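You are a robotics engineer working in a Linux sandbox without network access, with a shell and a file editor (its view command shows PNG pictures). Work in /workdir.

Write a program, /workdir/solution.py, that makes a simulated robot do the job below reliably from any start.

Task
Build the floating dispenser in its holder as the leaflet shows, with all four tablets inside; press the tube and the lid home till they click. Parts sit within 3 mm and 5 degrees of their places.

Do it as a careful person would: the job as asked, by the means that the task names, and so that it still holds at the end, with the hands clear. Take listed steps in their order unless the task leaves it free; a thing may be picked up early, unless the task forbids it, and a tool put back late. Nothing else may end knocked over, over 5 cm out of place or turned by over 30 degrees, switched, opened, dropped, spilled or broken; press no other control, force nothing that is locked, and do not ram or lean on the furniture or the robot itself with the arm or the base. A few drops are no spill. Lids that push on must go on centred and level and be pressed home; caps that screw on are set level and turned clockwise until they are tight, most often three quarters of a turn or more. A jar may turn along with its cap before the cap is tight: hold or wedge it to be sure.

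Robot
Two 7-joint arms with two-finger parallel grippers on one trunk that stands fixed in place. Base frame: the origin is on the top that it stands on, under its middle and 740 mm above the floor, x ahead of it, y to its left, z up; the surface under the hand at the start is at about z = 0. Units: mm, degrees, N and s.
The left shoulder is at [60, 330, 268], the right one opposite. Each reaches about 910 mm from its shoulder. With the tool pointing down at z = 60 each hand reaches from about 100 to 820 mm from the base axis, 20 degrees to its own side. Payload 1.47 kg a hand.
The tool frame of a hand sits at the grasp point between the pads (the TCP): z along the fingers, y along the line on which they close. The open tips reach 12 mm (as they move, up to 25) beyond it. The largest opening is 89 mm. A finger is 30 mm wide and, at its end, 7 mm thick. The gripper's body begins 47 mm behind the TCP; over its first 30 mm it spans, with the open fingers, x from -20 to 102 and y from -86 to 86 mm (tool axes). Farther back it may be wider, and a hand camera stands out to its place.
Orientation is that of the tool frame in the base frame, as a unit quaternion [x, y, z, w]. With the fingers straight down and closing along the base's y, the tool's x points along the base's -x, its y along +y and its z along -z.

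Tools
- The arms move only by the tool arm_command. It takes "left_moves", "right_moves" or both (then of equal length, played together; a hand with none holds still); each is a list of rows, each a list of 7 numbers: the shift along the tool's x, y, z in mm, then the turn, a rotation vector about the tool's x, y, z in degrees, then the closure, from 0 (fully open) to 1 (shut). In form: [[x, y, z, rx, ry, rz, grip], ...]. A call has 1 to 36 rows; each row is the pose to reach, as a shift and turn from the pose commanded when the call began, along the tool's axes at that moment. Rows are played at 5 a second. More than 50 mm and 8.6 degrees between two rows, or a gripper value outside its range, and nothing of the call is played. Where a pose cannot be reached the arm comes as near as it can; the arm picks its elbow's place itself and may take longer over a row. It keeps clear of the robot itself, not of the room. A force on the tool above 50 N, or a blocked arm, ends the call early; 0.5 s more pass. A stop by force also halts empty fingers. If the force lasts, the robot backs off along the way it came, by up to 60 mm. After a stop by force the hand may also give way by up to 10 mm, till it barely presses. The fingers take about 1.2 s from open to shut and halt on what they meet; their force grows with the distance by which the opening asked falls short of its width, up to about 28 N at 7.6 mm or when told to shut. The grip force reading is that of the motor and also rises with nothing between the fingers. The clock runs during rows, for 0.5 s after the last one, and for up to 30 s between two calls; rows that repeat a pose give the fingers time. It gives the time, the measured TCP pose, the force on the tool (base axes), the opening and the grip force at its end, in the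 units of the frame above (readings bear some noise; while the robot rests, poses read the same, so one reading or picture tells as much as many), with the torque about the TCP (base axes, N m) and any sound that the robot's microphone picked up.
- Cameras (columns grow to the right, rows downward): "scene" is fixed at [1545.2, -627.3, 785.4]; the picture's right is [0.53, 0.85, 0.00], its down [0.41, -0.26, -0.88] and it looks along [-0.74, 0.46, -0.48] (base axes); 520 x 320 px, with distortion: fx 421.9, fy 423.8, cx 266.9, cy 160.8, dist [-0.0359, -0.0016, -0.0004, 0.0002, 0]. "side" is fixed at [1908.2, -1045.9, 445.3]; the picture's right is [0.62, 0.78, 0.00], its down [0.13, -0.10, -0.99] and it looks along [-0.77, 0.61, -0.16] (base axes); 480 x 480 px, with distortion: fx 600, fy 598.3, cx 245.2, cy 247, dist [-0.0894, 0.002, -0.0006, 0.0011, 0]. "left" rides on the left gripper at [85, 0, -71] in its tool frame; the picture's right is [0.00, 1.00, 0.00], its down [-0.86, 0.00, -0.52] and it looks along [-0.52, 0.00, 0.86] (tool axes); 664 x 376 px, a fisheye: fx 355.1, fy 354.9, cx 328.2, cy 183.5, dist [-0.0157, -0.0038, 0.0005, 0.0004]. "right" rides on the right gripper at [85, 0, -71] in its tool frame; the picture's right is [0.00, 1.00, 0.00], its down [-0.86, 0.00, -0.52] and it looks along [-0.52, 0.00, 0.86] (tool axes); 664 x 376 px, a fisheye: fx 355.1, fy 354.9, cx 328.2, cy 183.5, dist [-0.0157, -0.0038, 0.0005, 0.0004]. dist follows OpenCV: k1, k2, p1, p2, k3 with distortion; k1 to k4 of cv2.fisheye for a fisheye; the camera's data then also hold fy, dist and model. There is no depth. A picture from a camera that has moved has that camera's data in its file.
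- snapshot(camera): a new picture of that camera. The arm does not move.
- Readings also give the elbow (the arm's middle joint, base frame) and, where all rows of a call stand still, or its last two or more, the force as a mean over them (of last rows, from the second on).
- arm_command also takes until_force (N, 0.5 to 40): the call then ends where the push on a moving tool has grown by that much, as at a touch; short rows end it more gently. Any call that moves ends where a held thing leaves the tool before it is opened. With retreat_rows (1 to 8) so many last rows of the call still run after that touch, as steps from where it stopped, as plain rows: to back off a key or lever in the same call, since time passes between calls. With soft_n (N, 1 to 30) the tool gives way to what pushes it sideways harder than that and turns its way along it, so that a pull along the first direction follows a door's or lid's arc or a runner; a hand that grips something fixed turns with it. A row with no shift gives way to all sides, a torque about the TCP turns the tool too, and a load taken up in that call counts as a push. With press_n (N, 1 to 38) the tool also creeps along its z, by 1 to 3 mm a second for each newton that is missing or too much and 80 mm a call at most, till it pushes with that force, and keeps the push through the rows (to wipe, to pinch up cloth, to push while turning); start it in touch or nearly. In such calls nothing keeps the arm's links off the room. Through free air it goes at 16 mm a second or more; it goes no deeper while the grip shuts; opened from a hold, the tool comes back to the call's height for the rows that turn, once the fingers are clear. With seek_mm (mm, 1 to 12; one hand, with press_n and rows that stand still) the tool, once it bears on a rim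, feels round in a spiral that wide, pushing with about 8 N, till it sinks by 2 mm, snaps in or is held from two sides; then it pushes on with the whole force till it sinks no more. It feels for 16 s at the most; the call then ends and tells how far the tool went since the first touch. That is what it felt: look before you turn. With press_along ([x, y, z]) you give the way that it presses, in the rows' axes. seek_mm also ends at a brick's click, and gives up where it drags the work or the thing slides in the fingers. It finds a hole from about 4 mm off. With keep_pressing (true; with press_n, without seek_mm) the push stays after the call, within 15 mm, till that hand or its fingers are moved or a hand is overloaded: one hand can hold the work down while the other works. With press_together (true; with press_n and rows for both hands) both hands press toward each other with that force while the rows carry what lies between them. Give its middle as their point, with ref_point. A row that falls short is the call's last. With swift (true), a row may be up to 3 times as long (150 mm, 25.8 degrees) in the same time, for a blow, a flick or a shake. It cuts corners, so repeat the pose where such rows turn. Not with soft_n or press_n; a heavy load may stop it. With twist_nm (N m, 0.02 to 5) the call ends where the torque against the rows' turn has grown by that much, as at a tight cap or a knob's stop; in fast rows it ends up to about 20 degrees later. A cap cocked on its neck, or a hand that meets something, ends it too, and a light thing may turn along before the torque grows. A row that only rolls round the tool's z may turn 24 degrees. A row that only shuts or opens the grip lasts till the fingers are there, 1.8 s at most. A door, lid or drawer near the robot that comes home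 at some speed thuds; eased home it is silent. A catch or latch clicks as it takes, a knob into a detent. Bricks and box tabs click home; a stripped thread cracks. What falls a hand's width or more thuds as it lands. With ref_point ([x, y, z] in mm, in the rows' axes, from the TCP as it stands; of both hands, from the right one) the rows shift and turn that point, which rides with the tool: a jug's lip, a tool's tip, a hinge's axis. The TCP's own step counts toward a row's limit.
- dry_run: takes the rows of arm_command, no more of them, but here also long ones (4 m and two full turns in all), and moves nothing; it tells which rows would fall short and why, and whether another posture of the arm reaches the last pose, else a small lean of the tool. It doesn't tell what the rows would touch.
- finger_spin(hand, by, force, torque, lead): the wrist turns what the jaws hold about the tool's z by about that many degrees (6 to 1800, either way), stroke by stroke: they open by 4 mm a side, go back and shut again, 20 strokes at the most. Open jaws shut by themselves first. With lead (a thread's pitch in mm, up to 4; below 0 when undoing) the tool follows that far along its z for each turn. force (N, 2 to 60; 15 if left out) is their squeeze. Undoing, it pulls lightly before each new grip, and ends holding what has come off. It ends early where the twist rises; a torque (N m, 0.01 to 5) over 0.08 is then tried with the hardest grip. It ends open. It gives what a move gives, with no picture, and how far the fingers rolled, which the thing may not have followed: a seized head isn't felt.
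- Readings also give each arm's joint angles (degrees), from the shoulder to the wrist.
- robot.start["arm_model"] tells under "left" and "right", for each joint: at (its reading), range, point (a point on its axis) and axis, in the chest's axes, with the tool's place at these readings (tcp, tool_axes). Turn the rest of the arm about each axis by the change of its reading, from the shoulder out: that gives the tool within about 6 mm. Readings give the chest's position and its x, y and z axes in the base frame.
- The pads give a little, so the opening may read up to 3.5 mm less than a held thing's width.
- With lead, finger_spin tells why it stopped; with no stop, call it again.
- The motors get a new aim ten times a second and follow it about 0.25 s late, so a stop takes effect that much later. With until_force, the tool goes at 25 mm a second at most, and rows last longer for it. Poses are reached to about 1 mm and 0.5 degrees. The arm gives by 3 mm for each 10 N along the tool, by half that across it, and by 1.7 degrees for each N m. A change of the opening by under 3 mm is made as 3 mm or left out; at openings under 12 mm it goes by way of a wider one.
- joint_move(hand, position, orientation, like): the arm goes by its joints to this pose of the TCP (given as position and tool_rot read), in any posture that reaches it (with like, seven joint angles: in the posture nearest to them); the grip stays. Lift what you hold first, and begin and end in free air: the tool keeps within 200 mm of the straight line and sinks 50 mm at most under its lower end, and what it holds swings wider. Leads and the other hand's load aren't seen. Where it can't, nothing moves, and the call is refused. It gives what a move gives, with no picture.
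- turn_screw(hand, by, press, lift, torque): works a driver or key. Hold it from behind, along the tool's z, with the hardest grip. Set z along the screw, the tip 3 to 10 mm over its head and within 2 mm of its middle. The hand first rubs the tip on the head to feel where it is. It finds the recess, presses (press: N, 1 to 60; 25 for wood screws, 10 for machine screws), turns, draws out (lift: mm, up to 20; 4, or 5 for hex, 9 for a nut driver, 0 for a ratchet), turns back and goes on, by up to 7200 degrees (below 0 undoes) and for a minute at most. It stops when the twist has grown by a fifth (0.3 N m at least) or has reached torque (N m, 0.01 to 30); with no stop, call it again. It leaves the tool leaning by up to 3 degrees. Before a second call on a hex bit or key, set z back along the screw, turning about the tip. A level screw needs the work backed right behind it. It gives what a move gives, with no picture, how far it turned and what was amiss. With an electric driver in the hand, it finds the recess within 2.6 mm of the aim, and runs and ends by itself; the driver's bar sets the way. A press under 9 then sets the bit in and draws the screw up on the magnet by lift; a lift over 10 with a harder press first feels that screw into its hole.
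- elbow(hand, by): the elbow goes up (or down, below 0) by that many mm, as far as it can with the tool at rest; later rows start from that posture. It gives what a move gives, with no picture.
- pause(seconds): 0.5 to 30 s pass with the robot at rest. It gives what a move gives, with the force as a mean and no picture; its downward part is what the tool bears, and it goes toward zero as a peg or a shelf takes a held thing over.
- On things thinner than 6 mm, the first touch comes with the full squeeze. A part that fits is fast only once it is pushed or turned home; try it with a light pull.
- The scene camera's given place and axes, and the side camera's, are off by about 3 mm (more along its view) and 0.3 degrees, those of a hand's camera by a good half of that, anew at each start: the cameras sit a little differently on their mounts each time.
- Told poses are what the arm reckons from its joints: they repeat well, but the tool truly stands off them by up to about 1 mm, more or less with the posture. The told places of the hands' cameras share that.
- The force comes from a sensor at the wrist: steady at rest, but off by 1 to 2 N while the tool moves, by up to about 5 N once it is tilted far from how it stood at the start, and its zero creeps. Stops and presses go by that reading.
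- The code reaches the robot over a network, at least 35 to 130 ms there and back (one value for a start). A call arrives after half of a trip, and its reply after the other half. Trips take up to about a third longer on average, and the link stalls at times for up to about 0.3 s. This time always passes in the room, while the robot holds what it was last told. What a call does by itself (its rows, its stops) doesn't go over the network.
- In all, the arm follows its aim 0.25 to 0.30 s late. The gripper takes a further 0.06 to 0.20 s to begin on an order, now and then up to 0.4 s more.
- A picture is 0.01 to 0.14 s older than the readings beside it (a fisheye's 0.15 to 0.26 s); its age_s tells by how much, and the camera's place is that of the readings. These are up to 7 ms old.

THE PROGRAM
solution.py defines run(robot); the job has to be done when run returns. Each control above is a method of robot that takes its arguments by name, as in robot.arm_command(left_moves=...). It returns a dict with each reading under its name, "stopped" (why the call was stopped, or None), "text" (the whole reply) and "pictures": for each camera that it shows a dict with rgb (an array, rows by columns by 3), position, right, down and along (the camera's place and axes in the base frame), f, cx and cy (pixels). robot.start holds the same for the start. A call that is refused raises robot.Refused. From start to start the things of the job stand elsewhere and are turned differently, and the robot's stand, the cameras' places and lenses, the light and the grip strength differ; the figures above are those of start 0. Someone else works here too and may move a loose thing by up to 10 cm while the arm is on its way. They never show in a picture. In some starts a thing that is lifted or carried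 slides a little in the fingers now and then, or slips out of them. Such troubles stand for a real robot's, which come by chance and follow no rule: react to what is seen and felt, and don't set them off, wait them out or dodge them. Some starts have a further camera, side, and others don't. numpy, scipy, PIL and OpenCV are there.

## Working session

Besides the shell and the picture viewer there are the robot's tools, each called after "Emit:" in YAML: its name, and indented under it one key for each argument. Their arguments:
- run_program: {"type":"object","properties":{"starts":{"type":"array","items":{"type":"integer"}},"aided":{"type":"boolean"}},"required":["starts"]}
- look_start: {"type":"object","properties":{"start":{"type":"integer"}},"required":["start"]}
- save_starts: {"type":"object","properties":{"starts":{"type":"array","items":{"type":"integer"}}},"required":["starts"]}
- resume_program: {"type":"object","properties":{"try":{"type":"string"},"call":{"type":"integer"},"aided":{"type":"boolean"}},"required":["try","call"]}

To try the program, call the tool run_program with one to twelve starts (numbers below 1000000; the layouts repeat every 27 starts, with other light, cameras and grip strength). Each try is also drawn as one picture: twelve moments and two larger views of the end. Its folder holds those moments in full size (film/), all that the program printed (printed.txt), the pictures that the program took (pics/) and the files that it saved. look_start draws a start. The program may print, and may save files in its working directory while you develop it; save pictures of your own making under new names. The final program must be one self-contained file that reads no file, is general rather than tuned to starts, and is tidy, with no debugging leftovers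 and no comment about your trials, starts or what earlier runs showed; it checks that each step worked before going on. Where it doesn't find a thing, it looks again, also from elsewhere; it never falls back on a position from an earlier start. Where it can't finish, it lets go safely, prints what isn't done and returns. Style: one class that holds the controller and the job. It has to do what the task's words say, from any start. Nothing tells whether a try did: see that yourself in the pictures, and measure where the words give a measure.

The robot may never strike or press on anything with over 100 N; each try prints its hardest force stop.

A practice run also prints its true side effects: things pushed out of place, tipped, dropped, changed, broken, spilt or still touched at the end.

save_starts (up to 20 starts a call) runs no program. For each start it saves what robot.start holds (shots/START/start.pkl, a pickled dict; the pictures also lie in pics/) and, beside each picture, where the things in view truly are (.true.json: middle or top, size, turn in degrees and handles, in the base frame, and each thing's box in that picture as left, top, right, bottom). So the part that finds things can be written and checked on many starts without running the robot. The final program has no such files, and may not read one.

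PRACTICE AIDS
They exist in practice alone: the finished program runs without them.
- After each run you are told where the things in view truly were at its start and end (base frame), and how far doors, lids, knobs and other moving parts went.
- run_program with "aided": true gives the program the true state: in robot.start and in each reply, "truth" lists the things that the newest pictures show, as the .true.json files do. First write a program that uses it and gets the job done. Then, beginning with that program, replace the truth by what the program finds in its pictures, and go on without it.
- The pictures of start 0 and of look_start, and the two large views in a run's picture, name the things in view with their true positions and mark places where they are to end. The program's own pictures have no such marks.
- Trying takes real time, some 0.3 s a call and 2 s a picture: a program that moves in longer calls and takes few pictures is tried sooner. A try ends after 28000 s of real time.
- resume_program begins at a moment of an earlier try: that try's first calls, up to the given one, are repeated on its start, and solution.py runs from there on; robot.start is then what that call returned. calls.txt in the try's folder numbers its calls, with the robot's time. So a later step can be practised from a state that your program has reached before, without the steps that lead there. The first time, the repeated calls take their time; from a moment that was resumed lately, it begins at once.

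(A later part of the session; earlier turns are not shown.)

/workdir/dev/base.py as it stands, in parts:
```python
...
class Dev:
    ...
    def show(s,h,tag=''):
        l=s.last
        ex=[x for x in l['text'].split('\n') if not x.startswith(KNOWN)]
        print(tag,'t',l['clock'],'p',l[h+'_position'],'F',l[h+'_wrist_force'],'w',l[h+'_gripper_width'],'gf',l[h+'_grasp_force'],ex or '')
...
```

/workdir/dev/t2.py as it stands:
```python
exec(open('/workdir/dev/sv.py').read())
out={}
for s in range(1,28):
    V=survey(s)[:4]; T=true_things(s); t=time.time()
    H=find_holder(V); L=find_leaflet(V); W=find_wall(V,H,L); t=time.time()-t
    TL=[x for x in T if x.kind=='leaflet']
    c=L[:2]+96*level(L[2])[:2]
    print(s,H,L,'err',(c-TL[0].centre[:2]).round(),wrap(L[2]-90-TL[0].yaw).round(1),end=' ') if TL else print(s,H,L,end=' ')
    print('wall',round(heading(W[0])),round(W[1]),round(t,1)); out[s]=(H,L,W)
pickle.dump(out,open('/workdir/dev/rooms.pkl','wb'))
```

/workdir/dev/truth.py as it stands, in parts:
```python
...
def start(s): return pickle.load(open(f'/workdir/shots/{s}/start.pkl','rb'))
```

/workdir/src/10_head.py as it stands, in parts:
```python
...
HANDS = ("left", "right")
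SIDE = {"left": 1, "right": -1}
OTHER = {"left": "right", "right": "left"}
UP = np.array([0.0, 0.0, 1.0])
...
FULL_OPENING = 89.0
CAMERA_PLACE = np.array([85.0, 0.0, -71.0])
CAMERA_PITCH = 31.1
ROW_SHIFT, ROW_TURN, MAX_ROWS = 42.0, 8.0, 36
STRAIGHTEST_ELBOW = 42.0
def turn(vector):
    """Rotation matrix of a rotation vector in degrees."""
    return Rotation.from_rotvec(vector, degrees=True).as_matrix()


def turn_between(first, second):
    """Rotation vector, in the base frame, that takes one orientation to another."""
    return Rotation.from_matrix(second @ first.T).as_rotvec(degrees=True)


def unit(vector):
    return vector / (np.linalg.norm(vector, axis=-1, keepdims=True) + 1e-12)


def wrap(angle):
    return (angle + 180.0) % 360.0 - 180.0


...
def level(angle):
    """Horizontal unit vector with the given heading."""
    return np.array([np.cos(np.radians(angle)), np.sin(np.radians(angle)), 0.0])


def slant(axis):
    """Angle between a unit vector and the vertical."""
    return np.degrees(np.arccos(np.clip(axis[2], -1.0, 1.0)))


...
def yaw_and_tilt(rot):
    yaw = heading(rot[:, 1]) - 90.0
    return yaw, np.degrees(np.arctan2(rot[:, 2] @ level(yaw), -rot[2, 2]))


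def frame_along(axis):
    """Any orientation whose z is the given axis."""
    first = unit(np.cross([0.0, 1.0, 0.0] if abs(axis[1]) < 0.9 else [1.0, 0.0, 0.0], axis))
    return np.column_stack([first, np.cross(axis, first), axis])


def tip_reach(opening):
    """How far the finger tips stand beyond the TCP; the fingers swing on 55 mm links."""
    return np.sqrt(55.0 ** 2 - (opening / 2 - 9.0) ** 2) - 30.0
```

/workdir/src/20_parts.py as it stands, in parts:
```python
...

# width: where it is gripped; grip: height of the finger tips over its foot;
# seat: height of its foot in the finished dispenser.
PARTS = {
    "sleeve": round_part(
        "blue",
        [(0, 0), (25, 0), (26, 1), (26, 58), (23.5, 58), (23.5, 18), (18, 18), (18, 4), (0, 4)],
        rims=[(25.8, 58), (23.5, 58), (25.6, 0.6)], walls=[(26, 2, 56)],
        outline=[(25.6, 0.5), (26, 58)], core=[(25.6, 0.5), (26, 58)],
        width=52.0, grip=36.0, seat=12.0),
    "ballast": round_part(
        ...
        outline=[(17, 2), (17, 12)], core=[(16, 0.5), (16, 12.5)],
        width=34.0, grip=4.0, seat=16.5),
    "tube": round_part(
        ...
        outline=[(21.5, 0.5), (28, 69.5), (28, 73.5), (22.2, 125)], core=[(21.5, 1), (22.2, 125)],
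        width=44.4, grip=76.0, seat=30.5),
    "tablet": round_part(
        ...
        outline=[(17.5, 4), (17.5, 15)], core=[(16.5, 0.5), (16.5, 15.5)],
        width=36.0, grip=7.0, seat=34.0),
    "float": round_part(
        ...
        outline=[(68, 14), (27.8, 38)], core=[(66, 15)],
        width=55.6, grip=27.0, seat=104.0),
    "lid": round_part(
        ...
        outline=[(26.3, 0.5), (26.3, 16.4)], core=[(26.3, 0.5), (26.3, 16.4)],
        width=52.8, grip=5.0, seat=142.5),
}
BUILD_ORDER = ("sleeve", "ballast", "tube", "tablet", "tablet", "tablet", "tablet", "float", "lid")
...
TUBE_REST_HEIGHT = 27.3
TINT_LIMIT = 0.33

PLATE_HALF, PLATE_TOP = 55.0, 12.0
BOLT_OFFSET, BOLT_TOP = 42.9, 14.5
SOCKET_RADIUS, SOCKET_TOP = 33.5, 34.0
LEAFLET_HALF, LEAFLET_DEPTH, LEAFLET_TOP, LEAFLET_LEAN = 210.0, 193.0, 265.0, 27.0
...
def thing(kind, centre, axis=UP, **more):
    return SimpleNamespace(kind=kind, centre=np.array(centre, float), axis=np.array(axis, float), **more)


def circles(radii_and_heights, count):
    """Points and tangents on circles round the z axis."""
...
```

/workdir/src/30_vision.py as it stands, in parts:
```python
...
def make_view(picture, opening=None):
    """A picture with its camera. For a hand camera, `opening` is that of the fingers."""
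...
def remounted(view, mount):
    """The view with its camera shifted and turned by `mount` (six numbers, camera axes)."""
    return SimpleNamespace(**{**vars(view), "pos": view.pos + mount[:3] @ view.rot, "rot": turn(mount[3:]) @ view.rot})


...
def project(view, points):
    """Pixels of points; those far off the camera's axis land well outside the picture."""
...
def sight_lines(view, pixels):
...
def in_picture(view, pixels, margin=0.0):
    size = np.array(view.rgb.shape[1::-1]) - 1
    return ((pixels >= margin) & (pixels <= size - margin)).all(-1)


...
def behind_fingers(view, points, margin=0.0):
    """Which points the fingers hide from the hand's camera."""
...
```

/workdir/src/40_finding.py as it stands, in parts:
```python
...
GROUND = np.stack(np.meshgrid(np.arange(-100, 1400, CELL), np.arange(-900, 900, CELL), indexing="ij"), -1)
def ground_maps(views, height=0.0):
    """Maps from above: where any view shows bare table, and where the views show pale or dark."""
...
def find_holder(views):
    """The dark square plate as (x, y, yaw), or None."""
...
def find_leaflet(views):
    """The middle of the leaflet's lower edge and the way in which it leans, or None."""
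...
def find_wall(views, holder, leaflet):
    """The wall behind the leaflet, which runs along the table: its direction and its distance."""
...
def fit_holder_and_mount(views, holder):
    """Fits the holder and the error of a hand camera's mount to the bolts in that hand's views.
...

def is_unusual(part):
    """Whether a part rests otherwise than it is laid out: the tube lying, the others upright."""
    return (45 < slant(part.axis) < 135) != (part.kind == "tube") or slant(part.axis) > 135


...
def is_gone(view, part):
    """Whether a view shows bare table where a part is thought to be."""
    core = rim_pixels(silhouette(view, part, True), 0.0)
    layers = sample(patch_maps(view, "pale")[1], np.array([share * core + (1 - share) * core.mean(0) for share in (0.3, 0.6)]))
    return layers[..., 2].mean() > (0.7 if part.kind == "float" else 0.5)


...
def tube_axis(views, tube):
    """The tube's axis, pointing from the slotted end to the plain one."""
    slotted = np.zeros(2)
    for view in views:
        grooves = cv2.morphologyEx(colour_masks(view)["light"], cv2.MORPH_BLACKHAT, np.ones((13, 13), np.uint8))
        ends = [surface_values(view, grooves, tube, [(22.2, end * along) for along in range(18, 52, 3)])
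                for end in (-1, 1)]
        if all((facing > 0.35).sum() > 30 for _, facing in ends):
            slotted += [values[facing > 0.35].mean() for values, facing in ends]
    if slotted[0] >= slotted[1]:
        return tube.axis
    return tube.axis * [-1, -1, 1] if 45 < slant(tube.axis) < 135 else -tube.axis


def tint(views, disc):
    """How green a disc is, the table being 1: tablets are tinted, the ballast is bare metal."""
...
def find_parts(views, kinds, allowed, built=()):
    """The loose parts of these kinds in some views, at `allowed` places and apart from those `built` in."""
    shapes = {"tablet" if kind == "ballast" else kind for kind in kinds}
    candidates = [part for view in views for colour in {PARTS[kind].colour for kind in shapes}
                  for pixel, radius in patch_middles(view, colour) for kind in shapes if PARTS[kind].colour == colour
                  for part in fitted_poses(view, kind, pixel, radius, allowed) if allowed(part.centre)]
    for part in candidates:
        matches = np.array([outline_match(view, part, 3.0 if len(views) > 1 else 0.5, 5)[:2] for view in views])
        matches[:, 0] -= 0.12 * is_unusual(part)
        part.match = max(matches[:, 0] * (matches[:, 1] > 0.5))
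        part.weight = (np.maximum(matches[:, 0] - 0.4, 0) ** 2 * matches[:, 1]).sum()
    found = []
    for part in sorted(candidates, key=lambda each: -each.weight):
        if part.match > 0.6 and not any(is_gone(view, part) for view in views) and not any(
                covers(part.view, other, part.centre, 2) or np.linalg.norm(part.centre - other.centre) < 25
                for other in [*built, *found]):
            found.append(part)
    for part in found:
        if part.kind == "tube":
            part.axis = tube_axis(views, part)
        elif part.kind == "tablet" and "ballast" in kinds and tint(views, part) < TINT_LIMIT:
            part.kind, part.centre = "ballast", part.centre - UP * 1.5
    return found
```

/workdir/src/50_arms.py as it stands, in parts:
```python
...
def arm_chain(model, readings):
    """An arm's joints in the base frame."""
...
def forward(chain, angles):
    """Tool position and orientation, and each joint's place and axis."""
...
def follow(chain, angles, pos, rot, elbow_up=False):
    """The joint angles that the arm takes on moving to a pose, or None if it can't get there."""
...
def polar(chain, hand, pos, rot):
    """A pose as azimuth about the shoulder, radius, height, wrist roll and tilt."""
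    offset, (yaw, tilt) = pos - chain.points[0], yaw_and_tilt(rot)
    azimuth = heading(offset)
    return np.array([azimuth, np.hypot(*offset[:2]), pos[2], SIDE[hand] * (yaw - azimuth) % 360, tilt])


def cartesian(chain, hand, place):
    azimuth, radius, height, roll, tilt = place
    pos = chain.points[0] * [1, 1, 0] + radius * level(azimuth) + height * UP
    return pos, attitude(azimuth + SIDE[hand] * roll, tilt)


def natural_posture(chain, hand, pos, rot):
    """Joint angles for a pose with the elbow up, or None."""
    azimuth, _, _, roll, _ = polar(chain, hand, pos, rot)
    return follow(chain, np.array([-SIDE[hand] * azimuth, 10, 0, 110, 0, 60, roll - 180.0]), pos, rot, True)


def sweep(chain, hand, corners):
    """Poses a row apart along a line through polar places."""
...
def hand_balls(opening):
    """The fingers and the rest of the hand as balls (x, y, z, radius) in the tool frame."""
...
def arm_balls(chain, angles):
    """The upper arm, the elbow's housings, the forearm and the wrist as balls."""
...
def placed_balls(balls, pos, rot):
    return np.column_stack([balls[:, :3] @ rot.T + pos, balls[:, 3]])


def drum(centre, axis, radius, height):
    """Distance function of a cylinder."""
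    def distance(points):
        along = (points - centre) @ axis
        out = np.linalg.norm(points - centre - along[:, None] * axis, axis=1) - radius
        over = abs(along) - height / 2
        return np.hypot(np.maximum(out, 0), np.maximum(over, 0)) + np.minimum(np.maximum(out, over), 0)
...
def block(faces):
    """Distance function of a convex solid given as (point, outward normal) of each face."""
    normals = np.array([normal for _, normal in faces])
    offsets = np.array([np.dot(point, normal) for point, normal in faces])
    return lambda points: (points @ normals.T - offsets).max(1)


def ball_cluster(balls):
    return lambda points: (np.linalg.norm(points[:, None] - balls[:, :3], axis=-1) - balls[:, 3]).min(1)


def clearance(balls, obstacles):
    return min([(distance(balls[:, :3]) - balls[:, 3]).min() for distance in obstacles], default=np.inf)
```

View /workdir/dev/a.png

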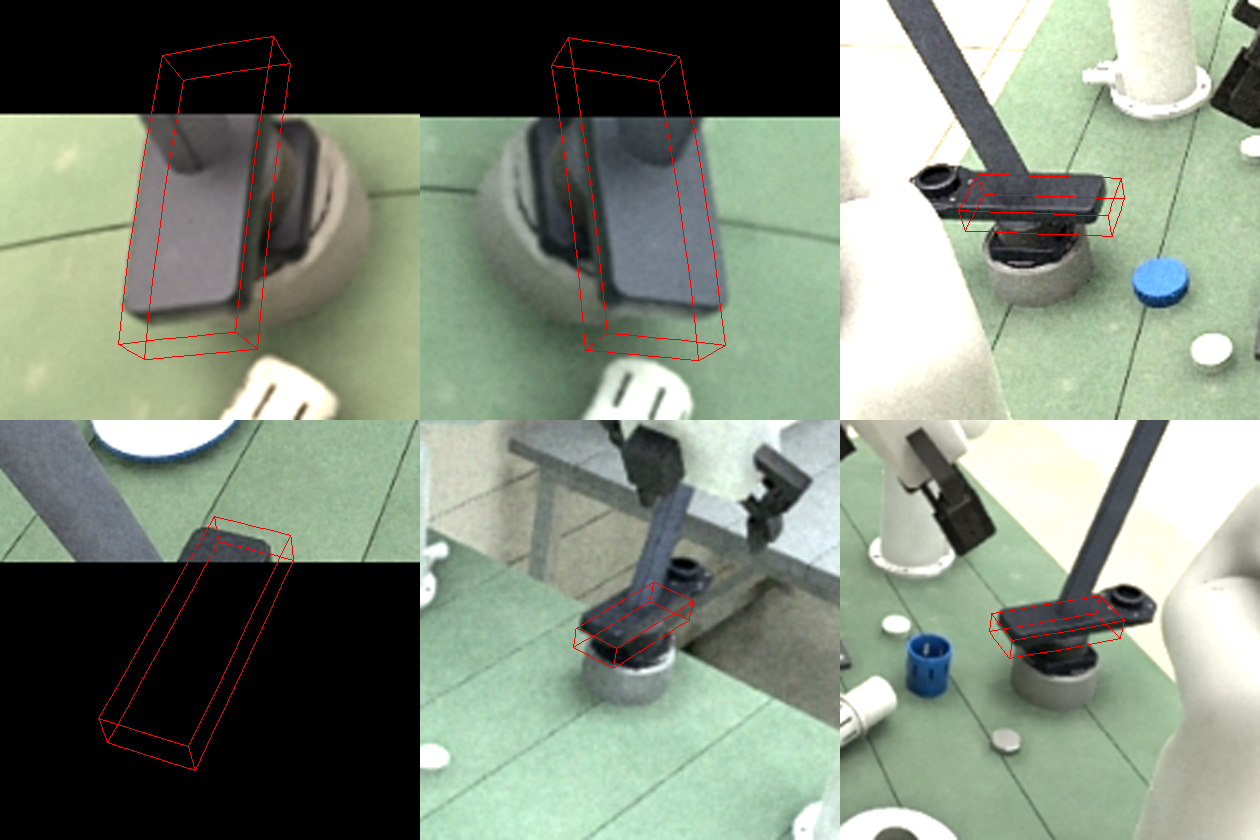

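```bash
cd /workdir
python - <<'E'
s=open('/workdir/src/50_arms.py').read()
a=s.index('def clearance')
s=s[:a]+'''def box(low, high, centre=(0.0, 0.0, 0.0), yaw=0.0):
    axes = turn([0, 0, yaw]).T
    return [(centre + np.array(corner) @ axes, sign * axis) for corner, sign in ((low, -1), (high, 1)) for axis in axes]


def part_solid(part):
    return drum(part.centre, part.axis, PARTS[part.kind].radius, PARTS[part.kind].height)


def floor_at(height):
    return block([(height * UP, UP)])


def furniture(holder, leaflet, wall):
    """Distance functions of the leaflet, the wall, the holder and the robot's camera mast."""
    edge, lean = np.array([*leaflet[:2], 0.0]), np.radians(LEAFLET_LEAN)
    board = (edge, np.sin(lean) * UP - np.cos(lean) * level(leaflet[2]))
    centre = np.array([*holder[:2], 0.0])
    return dict(
        leaflet=block(box((-5, -LEAFLET_HALF - 5, -99), (LEAFLET_DEPTH, LEAFLET_HALF + 5, LEAFLET_TOP), edge, leaflet[2])
                      + [board]),
        wall=block([(wall[0] * wall[1], -wall[0])]),
        plate=block(box((-PLATE_HALF, -PLATE_HALF, -99), (PLATE_HALF, PLATE_HALF, BOLT_TOP), centre, holder[2])),
        socket=drum(centre, UP, SOCKET_RADIUS, 2 * SOCKET_TOP),
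        mast_foot=drum(np.zeros(3), UP, 53, 90), mast_plate=block(box((-130, -28, 40), (72, 28, 107))),
        mast=block(box((-300, -22, 100), (15, 22, 800))))


def clearances(balls, obstacles):
    """Least gap to each obstacle, for each of several sets of balls."""
    flat = np.reshape(balls, (-1, 4))
    return np.array([(distance(flat[:, :3]) - flat[:, 3]).reshape(len(balls), -1).min(1) for distance in obstacles])


def grasp_position(part, rot, lowest):
    """Where the TCP goes to take a part across its axis, the fingers ending `lowest` short of its far end."""
    shape = PARTS[part.kind]
    far = -part.axis if part.axis @ rot[:, 2] < 0.1 else part.axis
    sin, cos = abs(far @ rot[:, 0]), max(far @ rot[:, 2], 1e-3)
    aside, depth = min(10.0, 15 * sin / cos), 10 * sin ** 2
    pad = [np.sign(far @ rot[:, 0]) * aside, 0.0, tip_reach(shape.width) - depth]
    pos = part.centre + far * (shape.height / 2 - lowest - (15 - aside) * sin - depth * cos) - rot @ pad
    corner = pos[2] + tip_reach(shape.width) * rot[2, 2] - 15 * abs(rot[2, 0])
    return pos + UP * max(0.0, 3.0 - corner)


def hover_position(part, pos, rot):
    """The place clear of the table's things from which the hand goes to `pos` at a part."""
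    way = unit(UP - rot[:, 2])
    top = part.centre[2] + (PARTS[part.kind].radius if is_lying(part) else PARTS[part.kind].height / 2)
    return pos + way * max(40.0, (max(LOOSE_TOP + 45, top + 50) - pos[2]) / way[2])


def in_tool(part, pos, rot):
    return thing(part.kind, (part.centre - pos) @ rot, part.axis @ rot)


def in_base(part, pos, rot):
    return thing(part.kind, pos + rot @ part.centre, rot @ part.axis)


def part_balls(part):
    points = circles(PARTS[part.kind].outline, 12)[0] @ frame_along(part.axis).T + part.centre
    return np.column_stack([points, np.full(len(points), 2.0)])


def looking_at(point, distance, rot, off_axis):
    """TCP position from which the hand's camera sees a point so many degrees off the fingers' direction."""
    sight = rot @ [-np.sin(np.radians(off_axis)), 0.0, np.cos(np.radians(off_axis))]
    return point - distance * sight - rot @ CAMERA_PLACE


'''
open('/workdir/src/50_arms.py','w').write(s)
s=open('/workdir/src/40_finding.py').read()
s=s.replace('''def is_unusual(part):''','''def is_lying(part):
    return 45 < slant(part.axis) < 135


def is_unusual(part):''')
s=s.replace('(45 < slant(part.axis) < 135) != (part.kind','is_lying(part) != (part.kind').replace('if 45 < slant(tube.axis) < 135 else','if is_lying(tube) else')
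s=s.replace('''        elif part.kind == "tablet" and "ballast" in kinds and tint(views, part) < TINT_LIMIT:
            part.kind, part.centre = "ballast", part.centre - UP * 1.5
''','''        elif part.kind == "tablet":
            part.tint = tint(views, part)
''')
open('/workdir/src/40_finding.py','w').write(s)
s=open('/workdir/src/20_parts.py').read()
s=s.replace("TINT_LIMIT = 0.33\n","TINT_LIMIT = 0.33\nLOOSE_TOP = 60.0\n")
for a,b in (("grip=36.0,","grip=36.0, lowest=25.0,"),("grip=4.0,","grip=4.5, lowest=3.0,"),("grip=76.0,","grip=76.0, lowest=76.0,"),("grip=7.0,","grip=7.0, lowest=3.0,"),("grip=27.0,","grip=27.0, lowest=26.5,"),("grip=5.0,","grip=5.0, lowest=3.0,")): s=s.replace(a,b)
s=s.replace("""# width: where it is gripped; grip: height of the finger tips over its foot;
# seat""","""# width: where it is gripped; grip: height of the finger tips over its foot for building it in;
# lowest: the same for shifting or turning it; seat""")
s=s.replace("HANDS","HANDS")
open('/workdir/src/20_parts.py','w').write(s)
s=open('/workdir/src/10_head.py').read()
s=s.replace("ROW_SHIFT, ROW_TURN, MAX_ROWS = 42.0, 8.0, 36","ROW_SHIFT, ROW_TURN, CALL_ROWS = 42.0, 8.0, 21")
open('/workdir/src/10_head.py','w').write(s)
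E
cat > src/60_job.py <<'E'
# ------------------------------------------------------------------------------------------
# The job
# ------------------------------------------------------------------------------------------
class Setback(Exception):
    """A step went otherwise than planned; the job goes on from a fresh look."""


class DispenserBuilder:
    def __init__(self, robot):
        self.robot, self.readings = robot, robot.start
        self.chains = {hand: arm_chain(robot.start["arm_model"][hand], robot.start) for hand in HANDS}
        self.opening = dict.fromkeys(HANDS, FULL_OPENING)
        self.mounts = {hand: np.zeros(6) for hand in HANDS}
        self.holders = {}            # the holder as each hand has measured it
        self.parking, self.parked_arm = {}, {}
        self.active = None           # the hand that is away from its parking place
        self.held = None             # the part in the active hand, in the tool frame
        self.loose, self.built = [], []
        self.offset = np.zeros(3)    # of the assembly in the holder
        self.ruled_out = []          # places of discs that proved not to be the ballast
        self.holder = self.table = self.furniture = None

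    def note(self, text):
        print(f"{self.readings['clock']:6.1f} s  {text}")

    # ---- readings and plain moves ------------------------------------------------------------
    def pose(self, hand):
        return (np.array(self.readings[hand + "_position"], float),
                Rotation.from_quat(self.readings[hand + "_tool_rot"]).as_matrix())

    def angles(self, hand):
        return np.array(self.readings[hand + "_joint angles"], float)

    def width(self, hand):
        return self.readings[hand + "_gripper_width"]

    def play(self, hand, poses, **options):
        """Plays poses as rows. Tells whether the call was stopped at a touch that was asked for."""
        for first in range(0, len(poses), CALL_ROWS):
            pos, rot = self.pose(hand)
            rows = [[*(place - pos) @ rot, *turn_between(rot, facing) @ rot, 1 - self.opening[hand] / FULL_OPENING]
                    for place, facing in poses[first:first + CALL_ROWS]]
            self.readings = self.robot.arm_command(**{hand + "_moves": np.array(rows).tolist()}, **options)
            stopped = self.readings["stopped"]
            if self.held and self.width(hand) < PARTS[self.held.kind].width - 12:
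                raise Setback(f"the {self.held.kind} slipped out of the fingers")
            if stopped and options:
                return True
            if stopped:
                raise Setback(stopped)
            if "press_n" not in options and np.linalg.norm(self.pose(hand)[0] - poses[:first + CALL_ROWS][-1][0]) > 12:
                raise Setback("the arm fell short")
        return False

    def straight(self, hand, pos, rot=None, step=ROW_SHIFT, **options):
        begin, facing = self.pose(hand)
        rotation = np.zeros(3) if rot is None else turn_between(facing, rot)
        count = int(np.ceil(max(np.linalg.norm(pos - begin) / step, np.linalg.norm(rotation) / ROW_TURN, 1)))
        shares = np.minimum(np.arange(1, count + 2) / count, 1)
        return self.play(hand, [(begin + share * (pos - begin), turn(share * rotation) @ facing) for share in shares],
                         **options)

    def settle(self, hand, pos, rot):
        """Goes to a pose nearby and corrects what the arm leaves over."""
        for _ in range(4):
            if np.linalg.norm(self.pose(hand)[0] - pos) < 0.45:
                break
            self.straight(hand, pos, rot, step=15)

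    def feel(self, hand, pos, force, rot=None):
        """Goes slowly towards a place; tells whether something was touched on the way."""
        return self.straight(hand, pos, rot, step=5, until_force=force)

    def set_fingers(self, hand, opening):
        self.opening[hand] = min(opening, FULL_OPENING)
        self.play(hand, [self.pose(hand)] * 3)

    def joint_move(self, hand, pos, rot, posture):
        self.readings = self.robot.joint_move(
            hand=hand, position=pos.tolist(), orientation=Rotation.from_matrix(rot).as_quat().tolist(),
            like=posture.tolist())
        if self.readings["stopped"]:
            raise Setback(self.readings["stopped"])

    def look(self, hand):
        picture = self.robot.snapshot(camera=hand)["pictures"][hand]
        return remounted(make_view(picture, self.width(hand)), self.mounts[hand])

    # ---- free space and routes -----------------------------------------------------------------
    def obstacles(self, hand, without=()):
        """What is in the way of a hand, apart from some parts and pieces of furniture."""
        return ([distance for name, distance in self.furniture.items() if name not in without]
                + [part_solid(part) for part in self.loose + self.built if not any(part is each for each in without)]
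                + [drum(self.chains[each].points[0] * [1, 1, 0], UP, 68, 680) for each in HANDS]
                + self.parked_arm.get(OTHER[hand], []))

    def arm_gaps(self, hand, postures):
        """Gaps between the arm's links and the room, the assembly and the other arm."""
        things = [*self.furniture.values(), *map(part_solid, self.built), floor_at(0.0)]
        return clearances([arm_balls(self.chains[hand], each) for each in postures],
                          things + self.parked_arm.get(OTHER[hand], []))

    def hand_gaps(self, hand, poses, opening, held=None, without=(), floor=None):
        """Gaps between the hand, with what it holds, and all else."""
        fingers, body = hand_balls(opening)
        balls = np.vstack([fingers, body] + ([part_balls(held)] if held else []))
        gaps = clearances([placed_balls(balls, *pose) for pose in poses], self.obstacles(hand, without))
        low = clearances([placed_balls(body if floor is None else balls, *pose) for pose in poses], [floor_at(floor or 0.0)])
        return np.vstack([gaps, low])

    def postures_along(self, hand, angles, poses):
        """The postures that the arm takes along poses, or None if it can't follow them."""
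        postures = [angles]
        for pos, rot in poses:
            postures.append(follow(self.chains[hand], postures[-1], pos, rot))
            if postures[-1] is None or abs(postures[-1] - postures[-2]).max() > 25:
                return None
        return postures

    def can_work(self, hand, above, pos, rot, angles=None):
        """Whether the arm can go from `above` to `pos`, starting from `angles` or with its elbow up."""
        angles = natural_posture(self.chains[hand], hand, above, rot) if angles is None else angles
        line = [(place, rot) for place in np.linspace(above, pos, int(np.linalg.norm(above - pos) / 30) + 2)]
        postures = None if angles is None else self.postures_along(hand, angles, line)
        return postures is not None and self.arm_gaps(hand, postures).min() > 8

    def route(self, hand, pos, rot, then):
        """The lowest clear way to a pose from which the arm can go on to `then`, or None."""
        chain, angles = self.chains[hand], self.angles(hand)
        begin, end = polar(chain, hand, *self.pose(hand)), polar(chain, hand, pos, rot)
        begin[3] = angles[6] + 180 + wrap(begin[3] - angles[6] - 180)
        opening = max(self.width(hand), self.opening[hand])
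        ways = [[begin, end]]
        for rise in (0, 50, 110, 180, 260):
            for nearest, farthest in ((0, 999), (300, 560), (350, 420)):
                height = max(begin[2], end[2]) + rise
                ways.append([begin, *(np.array([each[0], np.clip(each[1], nearest, farthest), height, *each[3:]])
                                      for each in (begin, end)), end])

        def is_clear(gaps):
            return (gaps.min(1) > np.minimum(gaps[:, [0, -1]].min(1) - 2, 20)).all()

        for corners in ways:
            poses = sweep(chain, hand, corners)
            if not is_clear(self.hand_gaps(hand, [self.pose(hand), *poses], opening, self.held, floor=LOOSE_TOP)):
                continue
            postures = self.postures_along(hand, angles, poses)
            if postures is not None and is_clear(self.arm_gaps(hand, postures)) \
                    and self.can_work(hand, pos, then, rot, postures[-1]):
                return poses + poses[-1:]
        return None

    def raise_elbow(self, hand):
        """Takes back the elbow's sideways drift, where there is room for that."""
        chain, angles = self.chains[hand], self.angles(hand)
        posture = follow(chain, angles, *self.pose(hand), elbow_up=True)
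        if posture is None or abs(posture - angles).max() < 8:
            return
        between = np.linspace(angles, posture, 5)
        gaps = self.hand_gaps(hand, [forward(chain, each)[:2] for each in between], self.width(hand), self.held)
        if gaps.min() > 10 and self.arm_gaps(hand, between[1:]).min() > 8:
            self.joint_move(hand, *self.pose(hand), posture)

    def travel(self, hand, pos, rot, then=None):
        """Moves a hand through free air, after parking the other one."""
        if self.active not in (hand, None):
            self.park(self.active)
        self.active, then = hand, pos if then is None else then
        poses = self.route(hand, pos, rot, then) if self.held or abs(self.angles(hand)[2]) < 15 else None
        if poses is None:
            self.raise_elbow(hand)
            poses = self.route(hand, pos, rot, then)
        if poses is None:
            raise Setback("no clear way for the arm")
        self.play(hand, poses)

    def park(self, hand):
        roll = np.clip(self.angles(hand)[6] + 180, 45, 315)
        self.travel(hand, *cartesian(self.chains[hand], hand, [*self.parking[hand], roll, 0.0]))
        self.raise_elbow(hand)
        self.active = None

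    def choose_parking(self, hand):
        """A place high up and as far to the hand's own side as the wall allows."""
        chain = self.chains[hand]
        for outward in (60, 45, 30, 15, 0, -10, -20):
            place = [SIDE[hand] * outward, 320.0, 400.0]
            poses = [cartesian(chain, hand, [*place, roll, 0.0]) for roll in range(45, 360, 45)]
            body = [placed_balls(hand_balls(FULL_OPENING)[1], *pose) for pose in poses]
            balls = np.vstack([*body, arm_balls(chain, natural_posture(chain, hand, *poses[3]))])
            if clearances([balls], self.furniture.values()).min() > 25:
                break
        self.parking[hand], self.parked_arm[hand] = place, [ball_cluster(balls + [0, 0, 0, 15])]

    def effort(self, hand, pos, rot):
        """Rough cost of bringing a hand to a pose; it grows near the wrist's stops."""
        now, then = (polar(self.chains[hand], hand, *pose) for pose in (self.pose(hand), (pos, rot)))
        return (abs(then[3] - self.angles(hand)[6] - 180) / 90 + max(0.0, abs(then[3] - 180) - 135) / 10
                + max(0.0, abs(then[1] - 440) - 150) / 50 + abs(then[0] - now[0]) / 90 + 2 * (hand != self.active))

    # ---- looking -------------------------------------------------------------------------------
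    def survey(self):
        """Looks over the table with both hands and finds the furniture and the parts."""
        order = sorted(HANDS, key=lambda hand: SIDE[hand] * self.pose(hand)[0][1])
        for hand in order:
            self.straight(hand, np.maximum(self.pose(hand)[0], [-np.inf, -np.inf, LEAFLET_TOP + 65]))
        views, leaflet = [], None
        for count, (place, tilt) in enumerate(SURVEY_POSES, 1):
            for hand in order:
                pos, rot = np.array(place, float) * [1, SIDE[hand], 1], attitude(0.0, tilt)
                self.joint_move(hand, pos, rot, natural_posture(self.chains[hand], hand, pos, rot))
                views.append(self.look(hand))
            if count >= 2:
                self.holder, leaflet = find_holder(views), find_leaflet(views)
                if self.holder is not None and leaflet is not None:
                    break
        else:
            raise Setback("the holder and the leaflet were not both found")
        self.table = cv2.convexHull(GROUND[ground_maps(views)["table"] > 0].astype(np.float32))
        self.furniture = furniture(self.holder, leaflet, find_wall(views, self.holder, leaflet))
        self.update(views)
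        self.note(f"holder at {self.holder[:2].round()}, {len(self.loose)} parts in sight")
        for hand in HANDS:
            self.choose_parking(hand)

    def is_open_table(self, place, margin=0.0):
        """Whether a place is on the table, within reach and clear of the furniture."""
        shoulders = min(np.hypot(*(place - chain.points[0])[:2]) for chain in self.chains.values())
        point = np.array([[place[0], place[1], 20.0]])
        return (cv2.pointPolygonTest(self.table, (float(place[0]), float(place[1])), True) > 25 + margin
                and 75 + margin < shoulders < 950
                and all(self.furniture[name](point)[0] > 8 + margin for name in ("leaflet", "socket", "mast_foot")))

    def update(self, views):
        """Brings the list of loose parts up to date with what some views show."""
        wanted = BUILD_ORDER[len(self.built):]
        found = find_parts(views, wanted, self.is_open_table, self.built)
        kept = [part for part in self.loose if not any(is_gone(view, part) for view in views)]
        self.loose = []
        for part in found:
            twins = [old for old in kept if np.linalg.norm(old.centre - part.centre) < 30]
            kept = [old for old in kept if not any(old is twin for twin in twins)]
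            known = sum(other.kind == part.kind for other in self.loose + kept)
            if twins or part.match > 0.8 or known < sum(LOOKS_LIKE.get(kind, kind) == part.kind for kind in wanted):
                self.loose.append(part)
        self.loose += kept

    def viewpoints(self, point, distance, tilts, off_axis, hands=HANDS):
        """Poses from which a hand's camera sees a point, the handiest first."""
        options = [(hand, looking_at(point, distance, rot, off_axis), rot, rank) for hand in hands
                   for rank, tilt in enumerate(tilts) for rot in (attitude(yaw, tilt) for yaw in range(0, 360, 15))]
        for hand, pos, rot, _ in sorted(options, key=lambda each: self.effort(*each[:3]) + 2 * each[3]):
            if self.hand_gaps(hand, [(pos, rot)], FULL_OPENING, floor=LOOSE_TOP).min() > 20 \
                    and self.can_work(hand, pos, pos, rot):
                yield hand, pos, rot

    def calibrate(self, hand):
        """Measures the holder and the mount of a hand's camera from several sides."""
        point, views, yaws = np.array([*self.holder[:2], BOLT_TOP]), [], []
        while len(views) < 5:
            others = (pose for pose in self.viewpoints(point, 210, (0, -20), 20, [hand])
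                      if all(abs(wrap(yaw_and_tilt(pose[2])[0] - yaw)) > 55 + 30 * (len(yaws) < 3) for yaw in yaws))
            _, pos, rot = next(others, (None, None, None))
            if pos is None:
                break
            self.travel(hand, pos, rot)
            views.append(self.look(hand))
            yaws.append(yaw_and_tilt(rot)[0])
            result = fit_holder_and_mount(views, self.holder) if len(views) >= 3 else None
            if result:
                self.holders[hand], self.mounts[hand] = result
                return
        self.note(f"the {hand} hand has no good view of the holder")

    def candidates(self, kind):
        """The loose parts that may be of a kind. The ballast is the disc with the least tint."""
        parts = [part for part in self.loose if part.kind == LOOKS_LIKE.get(kind, kind)]
        if kind == "ballast":
            parts = sorted((part for part in parts if all(
                np.linalg.norm(part.centre - place) > 20 for place in self.ruled_out)), key=lambda part: part.tint)
            return parts[:1] if parts and (parts[0].tint < TINT_LIMIT or len(parts) + len(self.ruled_out) > 4) else []
        return parts

    def search(self, kind, near):
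        """Looks over the table, beginning near a place, till a part of that kind is in sight."""
        cells = np.array([[*cell, 10.0] for cell in GROUND[::8, ::8].reshape(-1, 2)])
        cells = cells[[self.is_open_table(cell) for cell in cells]]
        while len(cells) and not self.candidates(kind):
            point = cells[np.linalg.norm(cells - near, axis=1).argmin()]
            unseen = np.linalg.norm(cells - point, axis=1) > 60
            for hand, pos, rot in self.viewpoints(point, 400, (-15, 10), 22):
                self.opening[hand] = FULL_OPENING
                self.travel(hand, pos, rot)
                view = self.look(hand)
                self.update([view])
                unseen &= ~(in_picture(view, project(view, cells), 45) & ~behind_fingers(view, cells, 6.0)
                            & (sight_lines(view, project(view, cells))[:, 2] < -0.7))
                break
            cells = cells[unseen]
        if not self.candidates(kind):
            raise Setback(f"no {kind} is in sight")

    # ---- planning grasps -----------------------------------------------------------------------
    def grasps(self, part, lowest, hand, attitudes, without=()):
        """Those of some tool orientations with which a hand can take a part or leave it there,
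        as (cost, orientation), the best first."""
        options, opening = [], min(PARTS[part.kind].width + 24, FULL_OPENING)
        for rot in attitudes:
            pos = grasp_position(part, rot, lowest)
            above = hover_position(part, pos, rot)
            line = [(place, rot) for place in np.linspace(above, pos, 5)]
            gap = self.hand_gaps(hand, line, opening, without=[part, *without]).min()
            if gap > 3:
                options.append((self.effort(hand, above, rot) + max(0.0, 16 - gap) / 3, rot, above, pos))
        for cost, rot, above, pos in sorted(options, key=lambda each: each[0]):
            if self.can_work(hand, above, pos, rot):
                yield cost, rot

    def seat(self, hand, kind):
        """A part as it is to sit in the dispenser, by a hand's own measure of the holder."""
        below = sum(part.kind == kind for part in self.built) * PARTS[kind].height
        place = [*self.holders.get(hand, self.holder)[:2], PARTS[kind].seat + below + PARTS[kind].height / 2]
        return thing(kind, place + self.offset)

    def mouth(self):
        return max([SOCKET_TOP] + [part.centre[2] + PARTS[part.kind].height / 2 for part in self.built])

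    def insertion(self, hand, kind):
        """The best tool orientation in which a hand can build a part in, or None."""
        shape, seat, options = PARTS[kind], self.seat(hand, kind), []
        for yaw in range(0, 360, 15):
            rot = attitude(yaw)
            pos = grasp_position(seat, rot, shape.grip)
            above = pos + UP * (self.mouth() + 30 - (seat.centre[2] - shape.height / 2))
            pos[2] = max(pos[2], self.mouth() + tip_reach(shape.width) - 15)
            gap = self.hand_gaps(hand, [(above, rot), (pos, rot)], shape.width + 16, in_tool(seat, pos, rot)
                                 if kind == "float" else None, ["plate", "socket", *self.built]).min()
            if gap > 10:
                options.append((self.effort(hand, above, rot) + max(0.0, 30 - gap) / 10, rot, above, pos))
        return next((rot for _, rot, above, pos in sorted(options, key=lambda each: each[0])
                     if hand in self.holders and self.can_work(hand, above, pos, rot)), None)

    def direct_grasp(self, part, hands, without=()):
        """The best (cost, hand, orientation) to take an upright part from straight above, or None."""
        if slant(part.axis) > 20:
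            return None
        attitudes = [attitude(yaw) for yaw in range(0, 360, 10)]
        options = [(cost, hand, rot) for hand in hands
                   for cost, rot in islice(self.grasps(part, PARTS[part.kind].grip, hand, attitudes, without), 1)]
        return min(options, key=lambda each: each[0], default=None)

    def free_spots(self, part, radius):
        """Places with room for a part and the fingers round it, the nearest and roomiest first."""
        cells = np.array([[*cell, 10.0] for cell in GROUND[::5, ::5].reshape(-1, 2)])
        gap = np.min([distance(cells) for distance in self.obstacles(HANDS[0], [part])], axis=0) - radius
        reach = np.array([np.linalg.norm((cells - chain.points[0])[:, :2], axis=1) for chain in self.chains.values()])
        cost = (np.linalg.norm(cells - part.centre, axis=1) + 4 * np.maximum(70 - gap, 0)
                + 3 * np.maximum(abs(reach - 450) - 130, 0).min(0))
        spots = []
        for index in np.argsort(cost):
            if gap[index] > 30 and self.is_open_table(cells[index], radius + 40) and all(
                    np.linalg.norm(cells[index] - spot) > 55 for spot in spots):
                spots.append(cells[index])
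                if len(spots) == 14:
                    break
        return spots

    def set_down(self, hand, part, held, hands):
        """Where and how a hand can leave a part that it holds as `held`, so that one of `hands`
        can go on with it: (the part there, tool orientation), or None."""
        shape = PARTS[part.kind]
        for spot in self.free_spots(part, max(shape.radius, shape.height / 2 * is_lying(held))):
            pass

    # ---- handling ------------------------------------------------------------------------------
E
```

```text
(no output)
```

```bash
cd /workdir; ls; ls src dev runs | head -80; cat dev/build.sh; wc -l src/*
```

```text
dev
pics
runs
shots
solution.py
src
start0
dev:
a.png
b.png
ba.py
base.py
build.sh
cam.py
kin.py
lib.py
lst.py
meas.py
mount1_left.npy
mount1_right.npy
rooms.pkl
sheet.py
sv.py
t1.py
t2.py
t3.py
truth.py
x_survey.py

runs:
003_start1
004_start1
005_start1
006_start1
007_start1
008_start1
009_start1
010_start1
011_start1
012_start0
012_start1
012_start10
012_start11
012_start2
012_start3
012_start4
012_start5
012_start6
012_start7
012_start8
012_start9
013_start10
013_start12
013_start13
013_start14
013_start15
013_start16
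013_start17
013_start18
013_start19
013_start20
013_start4
013_start8
014_start21
014_start22
014_start23
014_start24
014_start25
014_start26
014_start27

src:
10_head.py
20_parts.py
30_vision.py
40_finding.py
50_arms.py
60_job.py
#!/bin/bash
# usage: build.sh [extra dev files appended]
cd /workdir; cat src/*.py "$@" > solution.py; python -c "import ast;ast.parse(open('/workdir/solution.py').read())"
   81 src/10_head.py
  113 src/20_parts.py
  188 src/30_vision.py
  293 src/40_finding.py
  192 src/50_arms.py
  375 src/60_job.py
 1242 total
```

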